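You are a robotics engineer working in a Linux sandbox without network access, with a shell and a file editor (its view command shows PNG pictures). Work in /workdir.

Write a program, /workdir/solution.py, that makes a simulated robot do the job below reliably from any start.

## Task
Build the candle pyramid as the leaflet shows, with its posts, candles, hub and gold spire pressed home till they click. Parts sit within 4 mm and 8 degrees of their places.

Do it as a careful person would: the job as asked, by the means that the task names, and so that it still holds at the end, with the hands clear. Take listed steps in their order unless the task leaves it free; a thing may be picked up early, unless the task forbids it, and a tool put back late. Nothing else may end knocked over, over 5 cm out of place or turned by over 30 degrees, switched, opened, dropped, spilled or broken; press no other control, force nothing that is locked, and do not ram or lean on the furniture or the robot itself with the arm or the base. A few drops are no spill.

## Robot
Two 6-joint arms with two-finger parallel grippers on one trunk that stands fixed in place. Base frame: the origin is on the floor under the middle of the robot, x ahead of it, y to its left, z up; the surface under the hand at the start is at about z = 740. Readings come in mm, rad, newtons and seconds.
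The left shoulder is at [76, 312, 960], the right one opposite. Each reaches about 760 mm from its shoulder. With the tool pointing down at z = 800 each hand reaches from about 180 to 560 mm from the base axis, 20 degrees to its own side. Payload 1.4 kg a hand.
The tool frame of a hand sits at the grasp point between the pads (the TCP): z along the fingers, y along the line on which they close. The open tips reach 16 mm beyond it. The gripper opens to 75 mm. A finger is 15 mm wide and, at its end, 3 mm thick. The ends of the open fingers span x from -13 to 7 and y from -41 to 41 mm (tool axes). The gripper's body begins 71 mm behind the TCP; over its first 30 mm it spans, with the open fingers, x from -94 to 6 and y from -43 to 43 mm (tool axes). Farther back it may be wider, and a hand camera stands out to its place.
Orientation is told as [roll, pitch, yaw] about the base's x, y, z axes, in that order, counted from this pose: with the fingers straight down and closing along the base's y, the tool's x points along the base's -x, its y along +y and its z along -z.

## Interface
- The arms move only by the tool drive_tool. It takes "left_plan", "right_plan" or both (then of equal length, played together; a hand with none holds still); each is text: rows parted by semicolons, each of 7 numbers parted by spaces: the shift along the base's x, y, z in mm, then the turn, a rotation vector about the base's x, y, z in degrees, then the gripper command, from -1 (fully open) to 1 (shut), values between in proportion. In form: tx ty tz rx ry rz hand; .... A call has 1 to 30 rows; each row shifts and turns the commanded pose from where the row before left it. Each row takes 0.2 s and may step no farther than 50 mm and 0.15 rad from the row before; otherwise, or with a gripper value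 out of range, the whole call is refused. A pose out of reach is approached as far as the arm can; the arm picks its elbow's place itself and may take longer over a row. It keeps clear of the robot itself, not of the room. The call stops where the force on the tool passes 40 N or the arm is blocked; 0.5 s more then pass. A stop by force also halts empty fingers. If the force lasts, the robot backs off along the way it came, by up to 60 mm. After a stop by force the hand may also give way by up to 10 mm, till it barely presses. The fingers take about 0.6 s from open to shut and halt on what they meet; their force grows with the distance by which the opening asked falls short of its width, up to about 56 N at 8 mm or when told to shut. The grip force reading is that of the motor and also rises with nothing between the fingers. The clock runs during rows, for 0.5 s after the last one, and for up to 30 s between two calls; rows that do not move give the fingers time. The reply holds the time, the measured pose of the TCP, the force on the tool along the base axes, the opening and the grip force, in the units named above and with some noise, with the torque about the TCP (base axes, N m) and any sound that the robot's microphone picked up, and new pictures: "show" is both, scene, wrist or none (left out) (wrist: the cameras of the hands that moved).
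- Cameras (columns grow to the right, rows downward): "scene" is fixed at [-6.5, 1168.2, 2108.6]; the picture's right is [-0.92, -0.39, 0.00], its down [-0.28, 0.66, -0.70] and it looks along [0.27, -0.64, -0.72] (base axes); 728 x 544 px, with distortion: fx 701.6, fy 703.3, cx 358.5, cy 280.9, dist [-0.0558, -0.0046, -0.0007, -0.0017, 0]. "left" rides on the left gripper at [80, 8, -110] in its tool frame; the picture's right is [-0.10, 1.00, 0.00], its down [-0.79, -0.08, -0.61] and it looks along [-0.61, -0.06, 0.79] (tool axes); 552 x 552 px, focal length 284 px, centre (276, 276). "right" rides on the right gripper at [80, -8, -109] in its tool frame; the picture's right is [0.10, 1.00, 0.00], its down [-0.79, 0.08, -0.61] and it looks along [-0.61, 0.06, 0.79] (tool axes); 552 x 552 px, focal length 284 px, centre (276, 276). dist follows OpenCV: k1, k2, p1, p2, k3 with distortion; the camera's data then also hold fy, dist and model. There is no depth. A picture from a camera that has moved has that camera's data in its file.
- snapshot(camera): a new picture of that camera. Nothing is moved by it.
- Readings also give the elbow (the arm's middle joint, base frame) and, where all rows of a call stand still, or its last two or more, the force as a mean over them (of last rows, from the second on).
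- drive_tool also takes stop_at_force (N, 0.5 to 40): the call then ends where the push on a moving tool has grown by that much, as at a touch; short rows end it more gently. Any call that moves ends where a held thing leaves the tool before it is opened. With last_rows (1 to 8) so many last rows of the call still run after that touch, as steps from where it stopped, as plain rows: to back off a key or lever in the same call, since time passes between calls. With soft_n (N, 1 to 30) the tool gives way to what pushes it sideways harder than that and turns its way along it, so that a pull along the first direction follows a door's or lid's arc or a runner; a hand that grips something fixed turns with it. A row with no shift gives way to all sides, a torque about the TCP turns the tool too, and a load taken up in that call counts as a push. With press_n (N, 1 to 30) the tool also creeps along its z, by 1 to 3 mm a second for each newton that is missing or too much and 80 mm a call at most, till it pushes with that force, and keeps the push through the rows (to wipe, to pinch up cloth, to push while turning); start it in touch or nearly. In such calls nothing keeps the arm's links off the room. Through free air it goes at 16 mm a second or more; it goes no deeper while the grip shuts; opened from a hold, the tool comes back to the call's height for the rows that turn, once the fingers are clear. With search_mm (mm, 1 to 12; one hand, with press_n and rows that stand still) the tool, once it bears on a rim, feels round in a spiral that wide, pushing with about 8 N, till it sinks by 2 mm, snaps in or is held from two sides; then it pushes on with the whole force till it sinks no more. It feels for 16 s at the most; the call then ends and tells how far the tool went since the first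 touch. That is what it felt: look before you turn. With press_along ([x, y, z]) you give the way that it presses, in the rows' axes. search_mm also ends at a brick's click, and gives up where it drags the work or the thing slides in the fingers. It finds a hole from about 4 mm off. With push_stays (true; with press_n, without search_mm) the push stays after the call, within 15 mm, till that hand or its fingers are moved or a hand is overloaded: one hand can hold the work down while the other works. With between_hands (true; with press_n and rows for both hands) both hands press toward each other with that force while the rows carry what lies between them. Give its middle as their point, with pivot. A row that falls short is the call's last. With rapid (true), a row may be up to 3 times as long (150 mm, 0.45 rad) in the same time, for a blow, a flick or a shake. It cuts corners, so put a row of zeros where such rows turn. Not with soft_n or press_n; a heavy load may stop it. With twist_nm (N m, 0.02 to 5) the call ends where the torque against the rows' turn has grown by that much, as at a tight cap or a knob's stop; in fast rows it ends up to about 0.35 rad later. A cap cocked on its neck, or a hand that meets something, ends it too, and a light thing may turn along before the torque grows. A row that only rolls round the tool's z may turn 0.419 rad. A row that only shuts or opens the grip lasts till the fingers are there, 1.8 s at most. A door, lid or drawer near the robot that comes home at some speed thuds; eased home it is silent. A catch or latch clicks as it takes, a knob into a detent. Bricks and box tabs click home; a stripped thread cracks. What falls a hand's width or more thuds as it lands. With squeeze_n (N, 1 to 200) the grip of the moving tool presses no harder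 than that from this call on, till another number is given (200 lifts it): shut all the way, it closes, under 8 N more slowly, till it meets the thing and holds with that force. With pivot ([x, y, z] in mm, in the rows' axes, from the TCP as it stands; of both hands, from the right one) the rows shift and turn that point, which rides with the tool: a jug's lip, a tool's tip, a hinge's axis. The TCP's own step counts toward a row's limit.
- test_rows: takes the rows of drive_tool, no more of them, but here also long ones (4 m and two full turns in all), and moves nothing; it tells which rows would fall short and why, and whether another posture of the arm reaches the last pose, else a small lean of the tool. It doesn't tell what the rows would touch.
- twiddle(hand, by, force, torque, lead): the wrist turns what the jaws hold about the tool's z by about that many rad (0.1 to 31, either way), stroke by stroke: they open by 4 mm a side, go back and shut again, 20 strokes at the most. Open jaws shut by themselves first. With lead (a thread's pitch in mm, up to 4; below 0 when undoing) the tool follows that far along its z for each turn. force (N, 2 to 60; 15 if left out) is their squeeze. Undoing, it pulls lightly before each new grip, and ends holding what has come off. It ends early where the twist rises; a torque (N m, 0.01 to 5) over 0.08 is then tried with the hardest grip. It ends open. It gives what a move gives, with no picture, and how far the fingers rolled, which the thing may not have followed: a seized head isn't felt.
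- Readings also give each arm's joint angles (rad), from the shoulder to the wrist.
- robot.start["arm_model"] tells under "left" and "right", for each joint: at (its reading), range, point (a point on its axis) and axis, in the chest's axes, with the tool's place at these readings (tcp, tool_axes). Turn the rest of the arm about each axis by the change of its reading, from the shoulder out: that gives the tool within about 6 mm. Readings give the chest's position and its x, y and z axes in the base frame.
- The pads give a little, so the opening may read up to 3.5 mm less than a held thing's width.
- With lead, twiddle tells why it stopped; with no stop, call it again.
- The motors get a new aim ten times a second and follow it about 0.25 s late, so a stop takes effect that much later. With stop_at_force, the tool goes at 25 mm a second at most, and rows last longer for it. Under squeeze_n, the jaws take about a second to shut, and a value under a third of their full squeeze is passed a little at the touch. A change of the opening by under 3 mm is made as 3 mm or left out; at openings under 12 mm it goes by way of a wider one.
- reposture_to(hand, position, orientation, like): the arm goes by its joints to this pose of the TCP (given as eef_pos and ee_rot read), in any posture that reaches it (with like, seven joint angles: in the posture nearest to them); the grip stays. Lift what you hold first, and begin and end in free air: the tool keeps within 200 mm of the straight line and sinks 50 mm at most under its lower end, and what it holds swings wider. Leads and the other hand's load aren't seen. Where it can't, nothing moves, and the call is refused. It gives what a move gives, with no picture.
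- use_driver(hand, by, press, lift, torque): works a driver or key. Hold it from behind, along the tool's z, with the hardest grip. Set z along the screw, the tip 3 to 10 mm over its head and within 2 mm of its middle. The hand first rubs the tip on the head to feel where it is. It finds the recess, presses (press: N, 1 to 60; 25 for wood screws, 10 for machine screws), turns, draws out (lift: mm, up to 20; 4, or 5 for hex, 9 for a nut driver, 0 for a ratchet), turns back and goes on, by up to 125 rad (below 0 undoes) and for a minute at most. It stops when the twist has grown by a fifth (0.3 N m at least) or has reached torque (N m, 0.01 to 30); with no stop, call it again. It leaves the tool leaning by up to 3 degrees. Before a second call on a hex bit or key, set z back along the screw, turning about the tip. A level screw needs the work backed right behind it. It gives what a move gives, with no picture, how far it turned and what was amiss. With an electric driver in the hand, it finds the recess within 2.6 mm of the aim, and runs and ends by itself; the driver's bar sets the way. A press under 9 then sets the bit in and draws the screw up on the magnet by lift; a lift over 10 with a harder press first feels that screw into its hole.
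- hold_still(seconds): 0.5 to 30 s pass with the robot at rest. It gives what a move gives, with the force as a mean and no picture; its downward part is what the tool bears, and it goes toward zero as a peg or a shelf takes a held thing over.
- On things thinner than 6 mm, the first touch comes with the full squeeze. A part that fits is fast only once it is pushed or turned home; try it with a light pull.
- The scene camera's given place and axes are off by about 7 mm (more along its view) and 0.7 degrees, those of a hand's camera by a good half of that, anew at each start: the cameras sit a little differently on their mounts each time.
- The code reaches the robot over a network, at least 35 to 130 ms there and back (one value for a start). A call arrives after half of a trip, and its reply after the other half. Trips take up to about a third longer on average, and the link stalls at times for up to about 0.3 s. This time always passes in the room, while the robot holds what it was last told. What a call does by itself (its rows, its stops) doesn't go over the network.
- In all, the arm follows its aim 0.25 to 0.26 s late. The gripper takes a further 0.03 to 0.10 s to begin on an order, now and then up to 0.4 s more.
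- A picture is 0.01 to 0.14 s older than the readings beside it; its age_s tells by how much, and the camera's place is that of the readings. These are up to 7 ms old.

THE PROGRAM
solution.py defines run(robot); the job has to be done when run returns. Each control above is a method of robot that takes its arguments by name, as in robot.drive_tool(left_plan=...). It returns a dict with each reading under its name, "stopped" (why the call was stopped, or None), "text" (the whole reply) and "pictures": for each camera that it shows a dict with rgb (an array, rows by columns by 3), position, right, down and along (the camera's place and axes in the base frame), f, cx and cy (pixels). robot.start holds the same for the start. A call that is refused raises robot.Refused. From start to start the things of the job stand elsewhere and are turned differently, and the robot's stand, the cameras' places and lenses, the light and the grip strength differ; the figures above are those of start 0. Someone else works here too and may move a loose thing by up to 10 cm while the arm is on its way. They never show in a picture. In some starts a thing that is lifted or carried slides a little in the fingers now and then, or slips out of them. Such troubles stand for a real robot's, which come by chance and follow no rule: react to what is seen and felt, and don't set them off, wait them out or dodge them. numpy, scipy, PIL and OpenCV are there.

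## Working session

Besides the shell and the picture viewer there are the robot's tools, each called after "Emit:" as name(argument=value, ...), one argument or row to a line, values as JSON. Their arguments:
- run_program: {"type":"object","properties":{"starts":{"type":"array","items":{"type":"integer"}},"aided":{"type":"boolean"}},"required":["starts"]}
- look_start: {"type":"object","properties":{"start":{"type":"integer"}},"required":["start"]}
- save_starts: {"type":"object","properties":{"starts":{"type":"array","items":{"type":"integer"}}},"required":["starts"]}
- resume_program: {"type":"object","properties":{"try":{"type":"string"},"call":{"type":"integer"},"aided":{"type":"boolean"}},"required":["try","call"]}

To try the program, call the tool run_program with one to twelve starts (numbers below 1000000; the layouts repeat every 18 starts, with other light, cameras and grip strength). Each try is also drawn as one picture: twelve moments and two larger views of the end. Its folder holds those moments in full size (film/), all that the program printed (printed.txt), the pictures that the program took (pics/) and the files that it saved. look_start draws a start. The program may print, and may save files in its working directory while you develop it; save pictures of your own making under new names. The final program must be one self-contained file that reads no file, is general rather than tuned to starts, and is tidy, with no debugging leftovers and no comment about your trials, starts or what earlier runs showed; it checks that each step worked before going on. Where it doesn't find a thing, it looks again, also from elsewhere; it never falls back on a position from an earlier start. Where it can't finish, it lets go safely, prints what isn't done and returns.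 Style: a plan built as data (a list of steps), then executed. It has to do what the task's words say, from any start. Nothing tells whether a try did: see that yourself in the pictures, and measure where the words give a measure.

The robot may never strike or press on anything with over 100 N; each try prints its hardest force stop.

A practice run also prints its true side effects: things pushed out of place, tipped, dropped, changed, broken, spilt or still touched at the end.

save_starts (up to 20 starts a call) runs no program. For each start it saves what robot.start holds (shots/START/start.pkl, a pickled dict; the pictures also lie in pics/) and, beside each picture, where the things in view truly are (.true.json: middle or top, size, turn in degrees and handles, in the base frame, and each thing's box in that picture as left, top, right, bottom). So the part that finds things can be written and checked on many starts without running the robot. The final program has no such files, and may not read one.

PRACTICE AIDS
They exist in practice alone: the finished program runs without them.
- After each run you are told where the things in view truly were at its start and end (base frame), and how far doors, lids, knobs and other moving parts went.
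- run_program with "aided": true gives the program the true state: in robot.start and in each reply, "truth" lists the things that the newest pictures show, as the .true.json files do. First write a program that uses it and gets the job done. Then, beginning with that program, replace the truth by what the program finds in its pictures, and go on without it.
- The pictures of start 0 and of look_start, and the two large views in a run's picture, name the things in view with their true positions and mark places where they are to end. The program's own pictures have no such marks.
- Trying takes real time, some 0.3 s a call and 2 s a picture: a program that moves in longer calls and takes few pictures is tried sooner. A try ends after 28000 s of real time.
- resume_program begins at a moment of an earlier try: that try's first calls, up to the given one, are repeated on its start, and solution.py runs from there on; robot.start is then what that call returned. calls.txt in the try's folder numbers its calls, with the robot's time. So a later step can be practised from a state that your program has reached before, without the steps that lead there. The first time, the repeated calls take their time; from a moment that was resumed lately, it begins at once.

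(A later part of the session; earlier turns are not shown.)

```bash
cd /workdir && wc -l src/*.py tmp/dev.py tmp/mock.py && cat src/00_head.py src/10_solid.py src/15_colours.py src/20_shapes.py
```

```text
   105 src/00_head.py
   108 src/10_solid.py
    19 src/15_colours.py
   123 src/20_shapes.py
   150 src/30_view.py
   140 src/40_arm.py
   204 src/50_world.py
    58 src/55_find.py
   167 src/60_sight.py
   199 src/65_moves.py
    83 src/70_grips.py
   113 src/75_seat.py
   436 src/80_build.py
    32 src/90_plan.py
    28 src/95_run.py
   121 tmp/dev.py
    40 tmp/mock.py
  2126 total
"""Builds the candle pyramid of the leaflet with two arms.

Every part is a small solid model that is fitted to the edges in the hand cameras' pictures. One
Kalman filter holds the places of all parts and the errors of both arms. The job is the list PLAN:
each step finds its part, picks it, sets it in its seat and checks that it sits.
Lengths are in mm, angles in rad unless a name says otherwise, poses are 4 x 4 matrices.
"""
from contextlib import suppress
from functools import cache

import cv2
import numpy as np
from scipy.linalg import block_diag
from scipy.spatial import ConvexHull, cKDTree

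TABLE = 740.0
UP = np.array([0.0, 0.0, 1.0])
DEG = np.pi / 180
HANDS = ("left", "right")
OTHER_HAND = {"left": "right", "right": "left"}


# ---------------------------------------------------------------- poses

def turn(vector):
    return cv2.Rodrigues(np.asarray(vector, float))[0]


def turn_vector(R):
    skew = np.array([R[2, 1] - R[1, 2], R[0, 2] - R[2, 0], R[1, 0] - R[0, 1]]) / 2
    sine, cosine = np.linalg.norm(skew), (np.trace(R) - 1) / 2
    if sine < 1e-6:
        return skew if cosine > 0 else cv2.Rodrigues(np.array(R))[0].ravel()
    return skew * np.arctan2(sine, cosine) / sine


def pose(position=(0, 0, 0), R=None):
    T = np.eye(4)
    T[:3, 3] = position
    if R is not None:
        T[:3, :3] = R
    return T


def at(x, y, z, yaw=0.0):
    return pose((x, y, z), turn(UP * yaw))


def inverse(T):
    return pose(-T[:3, :3].T @ T[:3, 3], T[:3, :3].T)


def carry(T, points):
    return np.asarray(points, float) @ T[:3, :3].T + T[:3, 3]


def shifted(T, shift):
    return pose(T[:3, 3] + shift, T[:3, :3])


def nudge(six):
    """The pose of a small shift (first three) and turn (last three)."""
    return pose(six[:3], turn(six[3:]))


def gap_between(A, B):
    """Shift and turn from pose A to pose B, in the base frame's axes."""
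    return np.r_[B[:3, 3] - A[:3, 3], turn_vector(B[:3, :3] @ A[:3, :3].T)]


def moved(T, six):
    return pose(T[:3, 3] + six[:3], turn(six[3:]) @ T[:3, :3])


def adjoint(T):
    """Takes a small shift and turn, told in the frame T, to the frame that T is told in."""
    R = T[:3, :3]
    return np.block([[R, np.cross(T[:3, 3], R.T).T], [np.zeros((3, 3)), R]])


def tool_at(position, pitch, yaw=0.0, roll=0.0):
    """A tool pose; with no pitch the fingers point down, with a negative one forward."""
    return pose(position, turn(UP * yaw) @ turn((0, pitch, 0)) @ turn((roll, 0, 0)) @ np.diag([-1.0, 1.0, -1.0]))


def bearing(way):
    return np.arctan2(way[1], way[0])


def heading(T):
    return bearing(T[:2, 0])


def wrap(angle, period=2 * np.pi):
    return (angle + period / 2) % period - period / 2


def ring(radius, count, first=0.0):
    angles = first + 2 * np.pi * np.arange(count) / count
    return radius * np.c_[np.cos(angles), np.sin(angles)]


def unit(vectors):
    return vectors / np.maximum(np.linalg.norm(vectors, axis=-1, keepdims=True), 1e-9)


# ---------------------------------------------------------------- solid models

ROOM, CLOTH, WALNUT, CHERRY, MAPLE, BRASS, RED, GREEN, WHITE, HOLE, STEEL, GRIPPER = range(12)
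FACES = 26


class Solid:
    """Convex pieces that rays are cast at, with points along the edges that may show in a picture.

    On an angular solid the creases between its own faces show, too.
    """

    def __init__(self, angular=False):
        self.angular, self.volume = angular, 0.0
        self.planes, self.corners, self.materials = [], [], []
        self.points, self.tangents, self.cones, self.skin = [], [], [], []

    def piece(self, material, corners):
        corners = np.asarray(corners, float)
        hull = ConvexHull(corners)
        planes = np.unique(hull.equations.round(5), axis=0)
        self.skin += list(corners[hull.simplices])
        self.volume += hull.volume
        self.planes.append(planes[np.arange(FACES) % len(planes)])
        low, high = corners.min(0), corners.max(0)
        self.corners.append([np.where([k & 1, k & 2, k & 4], high, low) for k in range(8)])
        self.materials.append(material)
        return self

    def line(self, a, b):
        a, b = np.asarray(a, float), np.asarray(b, float)
        length = np.linalg.norm(b - a)
        count = int(max(2, round(length / (2.5 if length < 40 else 5))))
        self.points += [a + (b - a) * (k + 0.5) / count for k in range(count)]
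        self.tangents += [(b - a) / length] * count

    def slab(self, material, bottom, top):
        """A convex body between two like outlines."""
        self.piece(material, np.vstack([bottom, top]))
        for k in range(len(bottom)):
            self.line(bottom[k - 1], bottom[k])
            self.line(top[k - 1], top[k])
            if np.linalg.norm(np.subtract(top[k], bottom[k])) > 4:
                self.line(bottom[k], top[k])
        return self

    def prism(self, material, outline, low, high, place=np.eye(4)):
        bottom, top = (carry(place, np.c_[outline, [z] * len(outline)]) for z in (low, high))
        return self.slab(material, bottom, top)

    def block(self, material, x, y, z, place=np.eye(4)):
        outline = [(x[0], y[0]), (x[1], y[0]), (x[1], y[1]), (x[0], y[1])]
        return self.prism(material, outline, z[0], z[1], place)

    def lathe(self, material, profile, centre=(0, 0)):
        """A turned body; the profile lists (height, radius) from below."""
        middle = np.r_[centre, 0.0]
        for (z0, r0), (z1, r1) in zip(profile, profile[1:]):
            if z1 <= z0:
                continue
            sides = 24 if max(r0, r1) > 14 else 12
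            rims = [np.c_[ring(r * (1 + 3.3 / sides ** 2), sides), [z] * sides] for z, r in ((z0, r0), (z1, r1))]
            self.piece(material, np.vstack(rims) + middle)
            count = int(max(1, round((z1 - z0) / 2.5)))
            if z1 - z0 > 1.4:
                self.cones += [(*centre, z0 + (z1 - z0) * s, r0 + (r1 - r0) * s, (r1 - r0) / (z1 - z0))
                               for s in (np.arange(count) + 0.5) / count]
        for z, r in profile:
            around = ring(1.0, int(np.clip(2.4 * r, 10, 64)))
            self.points += list(middle + np.c_[r * around, [z] * len(around)])
            self.tangents += list(np.c_[-around[:, 1], around[:, 0], 0 * around[:, 0]])
        return self

    def hole(self, radius, height, centre=(0, 0)):
        return self.lathe(HOLE, [(height - 0.1, radius), (height + 0.05, radius)], centre)

    def slot(self, place):
        return self.block(HOLE, (-5.2, 5.2), (-2.65, 2.65), (-0.1, 0.05), place)

    def done(self, grain=3.0):
        """Packs the lists, and covers the surface with points about a grain apart."""
        for name in ("planes", "corners", "materials", "points", "tangents", "cones"):
            setattr(self, name, np.array(getattr(self, name)))
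        skin = []
        for a, b, c in self.skin:
            count = int(max(np.linalg.norm([b - a, c - b, a - c], axis=1)) / grain * 1.5) + 1
            high, low = np.tril_indices(count + 1)
            skin.append(a + np.outer(high / count, b - a) + np.outer(low / count, c - b))
        skin = np.vstack(skin)
        self.skin = skin[np.unique((skin // grain) @ (1, 1e3, 1e6), return_index=True)[1]]
        return self

    def edges(self, eye):
        """Points and directions of the sharp edges and of the outlines as seen from the eye."""
        if not len(self.cones):
            return self.points, self.tangents
        x, y, z, r, slope = self.cones.T
        toward = np.arctan2(eye[1] - y, eye[0] - x)
        cosine = (r + slope * (eye[2] - z)) / np.hypot(eye[0] - x, eye[1] - y)
        points, tangents = [self.points], [self.tangents]
        for side in (1, -1):
            angle = toward + side * np.arccos(np.clip(cosine, -1, 1))
            c, s, shows = np.cos(angle), np.sin(angle), np.abs(cosine) < 1
            points.append(np.c_[x + r * c, y + r * s, z][shows])
            tangents.append(unit(np.c_[slope * c, slope * s, np.ones_like(c)])[shows])
        return np.vstack(points), np.vstack(tangents)



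# For each material: weight, mean and spread of its usual (redness, yellowness, brightness) in light and shade.
COLOURS = {
    ROOM: [(0.6, (0.04, 0.02, -0.3), (0.08, 0.08, 0.6)), (0.4, (0.25, 0.27, -0.2), (0.25, 0.25, 0.6))],
    CLOTH: [(0.9, (0.0, 0.0, -0.05), (0.03, 0.035, 0.27)), (0.12, (0.2, 0.2, -0.2), (0.35, 0.35, 0.7))],
    WALNUT: [(0.5, (0.31, 0.22, -0.35), (0.05, 0.06, 0.2)), (0.45, (0.37, 0.29, -0.8), (0.06, 0.07, 0.45)),
             (0.08, (0.13, 0.07, 0.0), (0.07, 0.06, 0.35))],
    CHERRY: [(0.6, (0.44, 0.38, -0.25), (0.05, 0.07, 0.2)), (0.4, (0.52, 0.5, -0.9), (0.07, 0.09, 0.35))],
    MAPLE: [(0.5, (0.16, 0.28, 0.19), (0.05, 0.06, 0.18)), (0.45, (0.28, 0.39, -0.35), (0.06, 0.07, 0.27)),
            (0.05, (0.08, 0.12, 0.45), (0.05, 0.06, 0.15))],
    BRASS: [(0.55, (0.35, 0.81, -0.4), (0.1, 0.2, 0.38)), (0.45, (0.59, 1.44, -1.2), (0.11, 0.26, 0.35))],
    RED: [(0.5, (0.85, 0.09, -0.6), (0.24, 0.06, 0.4)), (0.5, (1.23, 0.17, -1.04), (0.1, 0.08, 0.26))],
    GREEN: [(1.0, (-0.42, 0.48, -0.89), (0.08, 0.09, 0.27))],
    WHITE: [(0.75, (0.07, 0.05, 0.39), (0.03, 0.04, 0.15)), (0.25, (0.09, 0.1, -0.2), (0.04, 0.05, 0.3))],
    HOLE: [(0.7, (0.4, 0.3, -1.75), (0.18, 0.18, 0.45)), (0.3, (1.38, 0.12, -2.0), (0.25, 0.1, 0.35))],
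    STEEL: [(0.5, (0.12, 0.08, -0.2), (0.08, 0.08, 0.45)), (0.5, (0.37, 0.35, -0.86), (0.08, 0.13, 0.25))],
    GRIPPER: [(0.65, (0.09, 0.06, -1.04), (0.05, 0.05, 0.28)), (0.35, (0.06, 0.03, -0.4), (0.04, 0.05, 0.5))],
}


# ---------------------------------------------------------------- the kit

BASE_TOP, WASHER_TOP, DISC_TOP, POST_TOP, SHAFT_TOP, HUB_TOP = 19.6, 22.8, 7.6, 126.2, 149.7, 23.6
HOLES, CUPS, PEGS = ring(66.2, 3), ring(88.0, 3, 60 * DEG), ring(31.0, 3, 60 * DEG)
SLOT, RACK_TOP, RACK_SIDES, RACK_SLOTS = 20.0, 23.6, (-18.1, 49.7), 46 * (np.arange(6) - 2.5)


def base_solid():
    solid = Solid().prism(WALNUT, ring(115, 6), 0, BASE_TOP)
    for hole, cup in zip(HOLES, CUPS):
        solid.hole(4.1, BASE_TOP, hole)
        solid.lathe(BRASS, [(BASE_TOP, 16.3), (21.2, 16.3), (21.2, 10.3), (32.5, 10.3)], cup)
    return solid.lathe(BRASS, [(BASE_TOP, 8), (WASHER_TOP, 8)]).lathe(STEEL, [(WASHER_TOP, 2.5), (62, 2.5), (64, 1)])


def turntable_solid():
    solid = Solid().lathe(WHITE, [(0, 46), (DISC_TOP, 46)])
    for peg in PEGS:
        solid.lathe(MAPLE, [(DISC_TOP, 2.3), (13.7, 2.3), (14.7, 1.3)], peg)
    return solid.lathe(MAPLE, [(DISC_TOP, 8.9), (51.5, 8.9), (57.8, 6.1), (SHAFT_TOP, 6.1), (SHAFT_TOP, 3.9),
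                               (161, 3.9), (162, 2.9)])


def crown_solid():
    solid = Solid()
    outline = [(0, 0), (11.7, -20.2), (69.7, -11.7), (78.2, -5.4), (78.2, 5.4), (69.7, 11.7), (11.7, 20.2)]
    for k, hole in enumerate(HOLES):
        solid.prism(WALNUT, outline, 0, 10, at(0, 0, 0, k * 120 * DEG)).hole(3.8, 10, hole)
    return solid.hole(7.4, 10)


def hub_solid():
    solid = Solid().lathe(RED, [(0, 28.6), (HUB_TOP, 28.6)]).lathe(MAPLE, [(HUB_TOP, 2.9), (31, 2.9), (32, 1.9)])
    for k in range(6):
        solid.slot(at(0, 0, HUB_TOP, k * 60 * DEG) @ at(SLOT, 0, 0))
    return solid


def vane_solid():
    blade = [(16, -6.1), (74.5, -21), (85.7, -12), (85.7, 12), (74.5, 21), (16, 6.1)]
    solid = Solid(angular=True).block(MAPLE, (-5, 16.4), (-4.9, 4.9), (0, 15.3)).block(MAPLE, (-5, 5), (-2.2, 2.2), (-16.5, 0))
    return solid.prism(MAPLE, blade, -1, 1, pose((0, 0, 9.8), turn((34 * DEG, 0, 0))))


def vane_rack_solid():
    solid = Solid(angular=True).block(CHERRY, RACK_SIDES, (-137.7, 137.7), (0, RACK_TOP))
    for y in RACK_SLOTS:
        solid.slot(at(0, y, RACK_TOP))
    return solid


def finger_solid(side):
    """A finger, by its cross sections: place along the tool, far and near edge, inner and outer face."""
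    sections = [(16, -3.7, 6.5, 0, 2.8), (4, -14.8, 6.5, 0, 4.9), (-12, -29.2, 7, 0.8, 7.5), (-32, -46.7, 7, 1.9, 16),
                (-48, -52, 6.5, 1.5, 20), (-60, -94, 7, 2, 24), (-68, -94, 7, 2, 24)]
    rims = [np.array([(far, inner, z), (near, inner, z), (near, outer, z),
                      (far, inner + max(2, (outer - inner) * (0.6 if z > -50 else 1)), z)]) * (1, side, 1)
            for z, far, near, inner, outer in sections]
    solid = Solid()
    for k, pair in enumerate(zip(rims, rims[1:])):
        solid.slab(GRIPPER, *pair) if k < 3 else solid.piece(GRIPPER, np.vstack(pair))
    return solid


FINGERS = [finger_solid(side).done(4) for side in (1, -1)]
PALM = Solid().block(GRIPPER, (-80, 7), (-43, 43), (-88, -62)).lathe(GRIPPER, [(-260, 36), (-88, 30)], (-44, 0)).done(9)
CAMERA = Solid().block(GRIPPER, (66, 108), (-24, 24), (-142, -98)).block(GRIPPER, (0, 70), (-14, 14), (-142, -112)).done(8)


WOOD = 6e-6     # newtons per cubic mm


class Kind:
    """A kind of thing.

    period: the turn about its axis after which it looks the same (0: any turn)
    holds: where the fingertips may lie on it, as (forward, height), the best first
    width: across the fingers; headings: from how many sides it can be gripped
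    pitch: the least forward lean of the fingers at which a touch on its seat does not tip it in the grip
    rims: at which heights over its seat it may catch on its way down; play: how far aside it still goes in
    lean: by how much it is tipped forward, so that one edge of its foot goes in first
    click: whether it is pressed home; gentle: whether a drag on its seat would lever the posts out
    """

    def __init__(self, name, solid, period=0.0, holds=(), width=0.0, headings=36, pitch=0.0, rims=(0.0,), play=0.9,
                 lean=0.0, click=False, gentle=False):
        self.name, self.solid, self.period = name, solid.done(), period * DEG
        self.holds, self.width, self.headings, self.pitch = holds, width, headings, pitch * DEG
        self.rims, self.play, self.lean, self.click, self.gentle = rims, play, lean * DEG, click, gentle
        self.foot, self.weight = UP * solid.skin[:, 2].min(), WOOD * solid.volume
        self.stands = self.foot[2] > -1


BASE = Kind("base", base_solid(), 120)
POST_RACK = Kind("post rack", Solid().block(CHERRY, (-51.9, 51.9), (-80, 80), (0, 17.9)), 360)
VANE_RACK = Kind("vane rack", vane_rack_solid(), 360)
TURNTABLE = Kind("turntable", turntable_solid(), 120, [(0, 85), (0, 100), (0, 120)], 12, rims=[42])
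FIR = Kind("fir", Solid().lathe(MAPLE, [(0, 10.1), (9.8, 10.1)]).lathe(
    GREEN, [(9.8, 11.9), (22.8, 7.1), (22.8, 10.1), (35.8, 5), (35.8, 7.7), (54, 0.6)]), 0, [(0, 4.5)], 24, rims=[7])
TOADSTOOL = Kind("toadstool", Solid().lathe(MAPLE, [(0, 10.1), (9.6, 10.1)]).lathe(WHITE, [(9.6, 7), (27.6, 5.6)]).lathe(
    RED, [(27.6, 12.5), (32.6, 11.3), (37.7, 7.8), (41, 1)]), 0, [(0, 17)], 25, rims=[7])
POST = Kind("post", Solid().lathe(MAPLE, [
    (-9, 2.9), (-8, 3.9), (0, 3.9), (0, 9), (16.7, 9), (23.3, 6.2), (49, 7.6), (99, 6.1), (108.7, 7.4), (POST_TOP, 7.4),
    (POST_TOP, 3), (136, 3), (137, 2)]), 0, [(0, 55), (0, 72), (0, 102)], 15, rims=[9], click=True)
CANDLE = Kind("candle", Solid().lathe(RED, [(0, 6.8), (63.7, 6.8), (70, 3)]).lathe(STEEL, [(70, 0.7), (78, 0.7)]), 0, [(0, 32), (0, 44)], 13.6,
              rims=[11], click=True)
CROWN = Kind("crown plate", crown_solid(), 120, [(24, 1.5), (42, 1.5)], 34.5, 3, pitch=33, rims=[26.7, 10.8], gentle=True)
HUB = Kind("hub", hub_solid(), 60, [(0, 5)], 57, rims=[12], click=True, gentle=True)
VANE = Kind("vane", vane_solid(), 360, [(8.5, 3.5)], 10, 1, rims=[15.5], play=0.55, lean=5, gentle=True)
SPIRE = Kind("spire", Solid().lathe(BRASS, [
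    (0, 7.6), (10.4, 7.6), (15, 4.4), (22, 7.6), (27.7, 7.9), (32.2, 5.2), (34.6, 2.9), (48.7, 1)]), 0, [(0, 19)], 15.6,
    rims=[9.5], click=True, gentle=True)

# Where the open fingers can straddle a seated vane to turn the rotor; the degrees till they touch it, and till it follows.
STRADDLES = {Kind("vane", vane_solid(), 360, [(6, 6)], 10, 1): (7, 15),
             Kind("vane", vane_solid(), 360, [(-68, -5)], 35, 1): (2.5, 6.5)}

IN_SLOT = pose((0, 0, 1), turn((0, 2 * DEG, 0)))      # a vane stands a little proud of its slot, and droops
RACKS = {POST_RACK: [(POST, at(30, y, 17.9)) for y in (-55, 0, 55)] + [(CANDLE, at(-30, y, 6)) for y in (-55, 0, 55)],
         VANE_RACK: [(VANE, at(0, y, RACK_TOP) @ IN_SLOT) for y in RACK_SLOTS]}
LOOSE = [BASE, VANE_RACK, POST_RACK, CROWN, TURNTABLE, HUB, FIR, FIR, TOADSTOOL, SPIRE]
```

```bash
cd /workdir && cat src/30_view.py src/40_arm.py
```

```text
# ---------------------------------------------------------------- pictures

def colour_space(rgb, cloth):
    """Redness, yellowness and brightness, each as a logarithm and relative to the table cloth."""
    r, g, b = np.moveaxis(np.log((rgb + 10.0) / (cloth + 10.0), dtype=np.float32), -1, 0)
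    return np.stack([r - g, g - b, (r + 2 * g + b) / 4], -1)


def likeness(colours, material):
    """The density of these colours on things of that material."""
    total = 0.0
    for weight, mean, width in COLOURS[material]:
        z = (colours - np.float32(mean)) / np.float32(width)
        total = total + float(weight / np.prod(width) / 14) * (1 + np.einsum("...i,...i", z, z) / 6) ** -4.5
    return total


class View:
    """A picture and the lens that took it. The camera's pose is passed in, as it is refined."""

    def __init__(self, picture):
        self.rgb = picture["rgb"].astype(np.float32)
        self.focal = np.array([picture["f"], picture.get("fy", picture["f"])])
        self.centre = np.array([picture["cx"], picture["cy"]]) - 0.5
        self.bend = picture.get("dist", (0.0, 0.0))[:2]
        self.size = np.array(self.rgb.shape[1::-1])
        u, _, vt = np.linalg.svd(np.c_[picture["right"], picture["down"], picture["along"]])
        self.pose = pose(picture["position"], u @ vt)
        self.cloth = np.array([135.0, 145.0, 150.0], np.float32)
        self.layout = []

    def project(self, points):
        local = (points - self.pose[:3, 3]) @ self.pose[:3, :3]
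        flat = local[..., :2] / np.maximum(local[..., 2:], 1.0)
        if self.bend[0]:
            r2 = np.minimum((flat ** 2).sum(-1, keepdims=True), 1.5)
            flat = flat * (1 + self.bend[0] * r2 + self.bend[1] * r2 ** 2)
        return flat * self.focal + self.centre, local[..., 2]

    def inside(self, pixels, margin=2):
        return ((pixels > margin) & (pixels < self.size - 1 - margin)).all(-1)

    def rays(self, pixels):
        flat = (pixels - self.centre) / self.focal
        return np.c_[flat, np.ones(len(flat))] @ self.pose[:3, :3].T

    def sample(self, pixels):
        pixels = pixels.astype(np.float32)
        return cv2.remap(self.rgb, pixels[..., 0], pixels[..., 1], cv2.INTER_CUBIC, borderMode=cv2.BORDER_REPLICATE).clip(0)

    def arrange(self, solids):
        """Notes where each piece of these (solid, pose) pairs falls in the picture."""
        self.layout = []
        for solid, T in solids:
            pixels, depth = self.project(carry(T, solid.corners))
            low, high = pixels.min(1), pixels.max(1)
            shows = (depth.max(1) > 5) & (high > 0).all(1) & (low < self.size).all(1)
            if shows.any():
                eye = carry(inverse(T), self.pose[:3, 3])
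                planes = solid.planes[shows]
                heights = planes[..., :3] @ eye + planes[..., 3]
                normals = planes[..., :3] @ T[:3, :3].T
                self.layout.append((low[shows], high[shows], normals, heights, solid.materials[shows]))
        self.layout = [np.concatenate(column).astype(np.float32) for column in zip(*self.layout)]

    def cast(self, pixels):
        """Depth, material and surface normal of what the model shows at these pixels."""
        rays, eye = self.rays(pixels), self.pose[:3, 3]
        depth = np.where(rays[:, 2] < -1e-3, (TABLE - eye[2]) / np.minimum(rays[:, 2], -1e-3), 1e5)
        spot = eye + rays * depth[:, None]
        on_cloth = (np.abs(spot[:, 0] - 480) < 190) & (np.abs(spot[:, 1]) < 560)
        material, facing = np.where(on_cloth, CLOTH, ROOM), np.tile(UP, (len(rays), 1))
        if self.layout:
            low, high, normals, heights, materials = self.layout
            u, v = pixels[:, :1], pixels[:, 1:]
            ray, piece = np.nonzero((u > low[:, 0]) & (u < high[:, 0]) & (v > low[:, 1]) & (v < high[:, 1]))
            slope = np.einsum("nkj,nj->nk", normals[piece], rays[ray].astype(np.float32))
            crossing = -heights[piece] / np.where(np.abs(slope) < 1e-7, 1e-7, slope)
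            fronts = np.where(slope <= -1e-7, crossing, 0)
            enter, leave = fronts.max(1), np.where(slope > -1e-7, crossing, np.inf).min(1)
            hits = np.flatnonzero((enter < leave) & (enter < depth[ray]))
            hits = hits[np.argsort(-enter[hits])]
            depth[ray[hits]], material[ray[hits]] = enter[hits], materials[piece[hits]]
            facing[ray[hits]] = normals[piece[hits], fronts[hits].argmax(1)]
        return depth, material, facing

    def balance(self):
        """Takes the cloth's colour from where the model shows bare table."""
        grid = np.mgrid[8:self.size[0] - 8:14, 8:self.size[1] - 8:14].reshape(2, -1).T
        colours = self.rgb[grid[:, 1], grid[:, 0]][self.cast(grid.astype(float))[1] == CLOTH]
        colours = colours[(colours[:, 2] > 0.92 * colours[:, 0]) & (colours[:, 1] > 70) & (colours[:, 2] < 235)]
        if len(colours) > 20:
            self.cloth = np.median(colours, 0)

    def outline(self, solid, T):
        """The solid's visible edge points, their pixels and normals, and the materials on both sides."""
        points, tangents = solid.edges(carry(inverse(T), self.pose[:3, 3]))
        points, tangents = carry(T, points), tangents @ T[:3, :3].T
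        pixels, depth = self.project(points)
        along = self.project(points + tangents)[0] - pixels
        keep = self.inside(pixels, 4) & (depth > 20) & (np.linalg.norm(along, axis=1) * depth > 0.2 * self.focal[0])
        keep = np.flatnonzero(keep)
        keep = keep[np.unique((pixels[keep] // 2.5) @ (1, 1000), return_index=True)[1]]
        points, pixels, depth, normals = points[keep], pixels[keep], depth[keep], unit(along[keep])[:, ::-1] * (1, -1)
        near, material, facing = self.cast(np.vstack([pixels + k * normals for k in (-0.6, 0.6, -2.2, 2.2)]))
        near, material, facing = near.reshape(4, -1), material.reshape(4, -1), facing.reshape(4, -1, 3)
        shows, plain = material[0] != material[1], material[:2] == material[2:]
        if solid.angular:
            shows |= (facing[0] * facing[1]).sum(1) < 0.5
            plain &= (facing[:2] * facing[2:]).sum(2) > 0.7
        keep = shows & plain.all(0) & (np.abs(near[:2].min(0) - depth) < 2.5 + 0.012 * depth)
        return points[keep], pixels[keep], normals[keep], material[:2, keep].T

    def edge_scores(self, pixels, normals, materials, reach):
        """How much each spot along each normal, in half pixels, looks like the expected edge."""
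        offsets = np.arange(-reach - 3, reach + 3.1, 0.5)
        line = pixels[:, None] + offsets[:, None] * normals[:, None]
        aside = 0.7 * normals[:, None, ::-1] * (1, -1)
        rgb = (self.sample(line + aside) + self.sample(line - aside)) / 2
        colours = colour_space(rgb, self.cloth)
        like = np.empty((2,) + colours.shape[:2], np.float32)
        for side in (0, 1):
            for material in np.unique(materials[:, side]):
                rows = materials[:, side] == material
                like[side, rows] = likeness(colours[rows], material)
        share = like / (like + like[::-1] * (materials[:, :1] != materials[:, 1:]) + 0.01)
        count = len(offsets) - 12
        before = sum(share[0, :, k:k + count] for k in (0, 1, 2, 3)) / 4
        after = sum(share[1, :, k:k + count] for k in (9, 10, 11, 12)) / 4
        step = np.linalg.norm(rgb[:, 2:] - rgb[:, :-2], axis=-1)
        left, middle, right = (step[:, k:k + count] for k in (4, 5, 6))
        crest = (middle >= left) & (middle > right)
        exact = offsets[6:-6] + 0.25 * (right - left) / np.maximum(2 * middle - left - right, 1e-3) * crest
        return exact, crest * before * after * middle / (middle + 10)

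    def edge_jacobian(self, points, normals):
        """Pixels that each edge point goes along its normal for a mm along each base axis."""
        local = (points - self.pose[:3, 3]) @ self.pose[:3, :3]
        scaled = normals * self.focal / local[:, 2:]
        return np.c_[scaled, -(scaled * local[:, :2]).sum(1) / local[:, 2]] @ self.pose[:3, :3].T


def pick_edges(offsets, scores, expected, spread):
    """For each line the likeliest edge near the expected offset, and how far to trust it."""
    odds = scores / (1 + ((offsets - expected[:, None]) / spread[:, None]) ** 2 / 3) ** 2
    best = odds.argmax(1)
    rows = np.arange(len(best))
    return offsets[rows, best], odds[rows, best] / (odds.sum(1) + 0.08)



# ---------------------------------------------------------------- arms

JOINTS = [0, 1, 3, 4, 5, 6]
UPRIGHT = np.array([0, 0, 90, 0, 90, 0]) * DEG
STIFFNESS = np.array([80, 80, 80, 14, 10, 10]) * 1e3            # N mm per rad
FRICTION = np.array([3.7, 9.5, 13, 12.5, 7, 6.5]) * 1e-3        # by how much a joint stays behind its command
SCATTER = np.array([2.5, 3.7, 5.3, 5.3, 3, 2.6]) * 1e-3         # and how much that differs from move to move
SHOULDER = np.eye(6)[1]
SHIFT_AND_TURN = np.repeat([1.0, 2.5e-3, 0.0], [3, 3, 6])
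OPENING = 75.0
DRIFT = np.repeat([0.8, 0.2 * DEG], 3)
ARM_ERRORS = np.concatenate([DRIFT, [0.012] * 6, [0.06] * 3, [7] * 3, [0.01] * 3, [0.002] * 6])


class Arm:
    """An arm's kinematics and readings, and how far its tool truly lies from where it is read.

    That error is a sum of: a drift, joint offsets, turns of the tool about the wrist's axes,
    a shift and a turn in the base frame, and the play in each joint.
    """

    def __init__(self, name, start):
        model, chest = start["arm_model"][name], np.array(start["chest position"])
        self.name = name
        self.zero, self.limits = np.array(model["at"])[JOINTS], np.array(model["range"])[JOINTS]
        self.pivots, self.axes = np.array(model["point"])[JOINTS] + chest, unit(np.array(model["axis"])[JOINTS])
        u, _, vt = np.linalg.svd(np.array(model["tool_axes"]).T)
        self.zero_tool = pose(model["tcp"] + chest, u @ vt)
        tool, jacobian, (foot, shoulder, elbow, wrist, swivel, roll) = self.forward(UPRIGHT)
        self.signs = np.sign(jacobian[3:].sum(0))
        self.foot, self.shoulder = foot[:2], complex(shoulder[0] - foot[0], shoulder[2])
        self.upper, self.fore = complex(*(elbow - shoulder)[::2]), complex(*(wrist - elbow)[::2])
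        self.link = swivel[0] - wrist[0]
        self.hand = carry(inverse(tool), (swivel[0], roll[1], roll[2]))
        self.errors, self.states = np.zeros(len(ARM_ERRORS)), None
        self.play, self.friction = np.zeros(6), FRICTION
        self.doubt = np.diag(np.r_[np.zeros(6), [1.2e-3] * 6] ** 2)
        self.opening, self.load = OPENING, None
        self.read = self.angles = None
        self.take(start)
        self.halt()

    def forward(self, angles):
        """The tool's pose, its Jacobian and the joints' places."""
        T, pivots, axes = np.eye(4), [], []
        for pivot, axis, angle in zip(self.pivots, self.axes, angles - self.zero):
            pivots.append(carry(T, pivot))
            axes.append(T[:3, :3] @ axis)
            R = turn(axis * angle)
            T = T @ pose(pivot - R @ pivot, R)
        T = T @ self.zero_tool
        return T, np.vstack([np.cross(axes, T[:3, 3] - pivots).T, np.transpose(axes)]), pivots

    def solve(self, T):
        """Joint angles for one or many tool poses; the elbow is straight where they are too far."""
        x, z = T[..., :3, 0], T[..., :3, 2]
        centre = T[..., :3, 3] + T[..., :3, :3] @ self.hand
        out = centre[..., 0] - self.foot[0] + 1j * (centre[..., 1] - self.foot[1])
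        along, side = ((v[..., 0] + 1j * v[..., 1]) / out * abs(out) for v in (z, x))
        link = along.real + 1j * z[..., 2]
        link = link / np.maximum(abs(link), 1e-9)
        reach = abs(out) + 1j * centre[..., 2] - self.link * link - self.shoulder
        a, b = abs(self.upper), abs(self.fore)
        bend = np.arccos(np.clip((abs(reach) ** 2 - a * a - b * b) / (2 * a * b), -1, 1))
        upper = np.angle(reach) - np.angle(a + b * np.exp(-1j * bend))
        shoulder = np.angle(self.upper) - upper
        elbow = np.angle(self.fore) - (upper - bend) - shoulder
        swivel = np.arcsin(np.clip(along.imag, -1, 1))
        level = (side.real + 1j * x[..., 2]) / link
        roll = np.arctan2(side.imag * np.cos(swivel) - level.real * np.sin(swivel), -level.imag)
        wrist = wrap(-np.angle(link) - shoulder - elbow)
        return UPRIGHT + self.signs * np.stack([np.angle(out), shoulder, elbow, wrist, swivel, roll], -1)

    def slack(self, angles):
        """How far the nearest joint is from its stop, or the elbow from being too straight to steer."""
        stops = np.minimum(angles - self.limits[:, 0], self.limits[:, 1] - angles).min(-1)
        return np.minimum(stops, (angles[..., 2] - 0.75) / 2)

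    def trail(self, angles):
        """Reading less command after each joint has gone down, and up. The shoulder rubs more, the more it bears."""
        levers = self.forward(angles)[1][2]
        sag = 0.004 * SHOULDER - levers / STIFFNESS * (self.load.kind.weight if self.load else 0)
        friction = self.friction + SHOULDER * 2.3e-5 * (abs(levers) - 340)
        return np.array([sag + friction, sag - friction])

    def halt(self):
        """The robot has set its command to about where the arm is."""
        self.command = self.angles
        self.doubt += np.diag((6 * SHIFT_AND_TURN) ** 2)

    def learn(self, run):
        """Corrects the command as it is believed to be, and the friction, by where a free move has ended."""
        went = abs(run) > 0.004
        H = np.hstack([np.linalg.inv(self.forward(self.angles)[1]), -np.diag(np.sign(run))])
        miss = (self.angles - self.command - np.choose(run > 0, self.trail(self.angles)))[went]
        self.doubt += np.diag((0.18 * SHIFT_AND_TURN) ** 2)
        variance = H[went] @ self.doubt @ H[went].T + np.diag((SCATTER * (1 + 0.5 * (abs(run).max() > 0.3)))[went] ** 2)
        surprise = max(1, miss @ np.linalg.solve(variance, miss) / 20)
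        gain = self.doubt @ H[went].T @ np.linalg.inv(variance * surprise)
        change = gain @ miss
        self.doubt -= gain @ H[went] @ self.doubt
        self.command, self.friction = self.command + H[:, :6] @ change[:6], self.friction + change[6:]

    def take(self, reply):
        """Notes the readings, and returns how far the joints have moved."""
        roll, pitch, yaw = reply[self.name + "_ee_rot"]
        self.read = tool_at(reply[self.name + "_eef_pos"], pitch, yaw, roll)
        self.gap = reply[self.name + "_finger_gap"]
        self.force = np.array(reply.get(self.name + "_mean force", reply[self.name + "_ft_force"]))
        angles = self.solve(self.read)
        change = angles - (angles if self.angles is None else self.angles)
        self.angles, self.play = angles, np.clip(self.play + change * (abs(change) > 0.002) / 0.005, -1, 1)
        self.effects = self.error_effects(angles)
        return np.linalg.norm(change)

    def error_effects(self, angles):
        jacobian = self.forward(angles)[1]
        turns = np.vstack([np.zeros((3, 3)), jacobian[3:, 3:]])
        return np.hstack([np.eye(6), jacobian, turns, np.eye(6), jacobian * self.play])

    def pose(self):
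        return moved(self.read, self.effects @ self.errors)

    def twist(self, size):
        H = np.zeros((6, size))
        H[:, self.states] = adjoint(pose(self.pose()[:3, 3])) @ self.effects
        return H

    def angles_for(self, T):
        """The joint readings at which the tool truly has this pose."""
        angles = self.solve(moved(T, -self.effects @ self.errors))
        for _ in range(2):
            angles = self.solve(moved(T, -self.error_effects(angles) @ self.errors))
        return angles

    def pose_at(self, angles):
        return moved(self.forward(angles)[0], self.error_effects(angles) @ self.errors)
```

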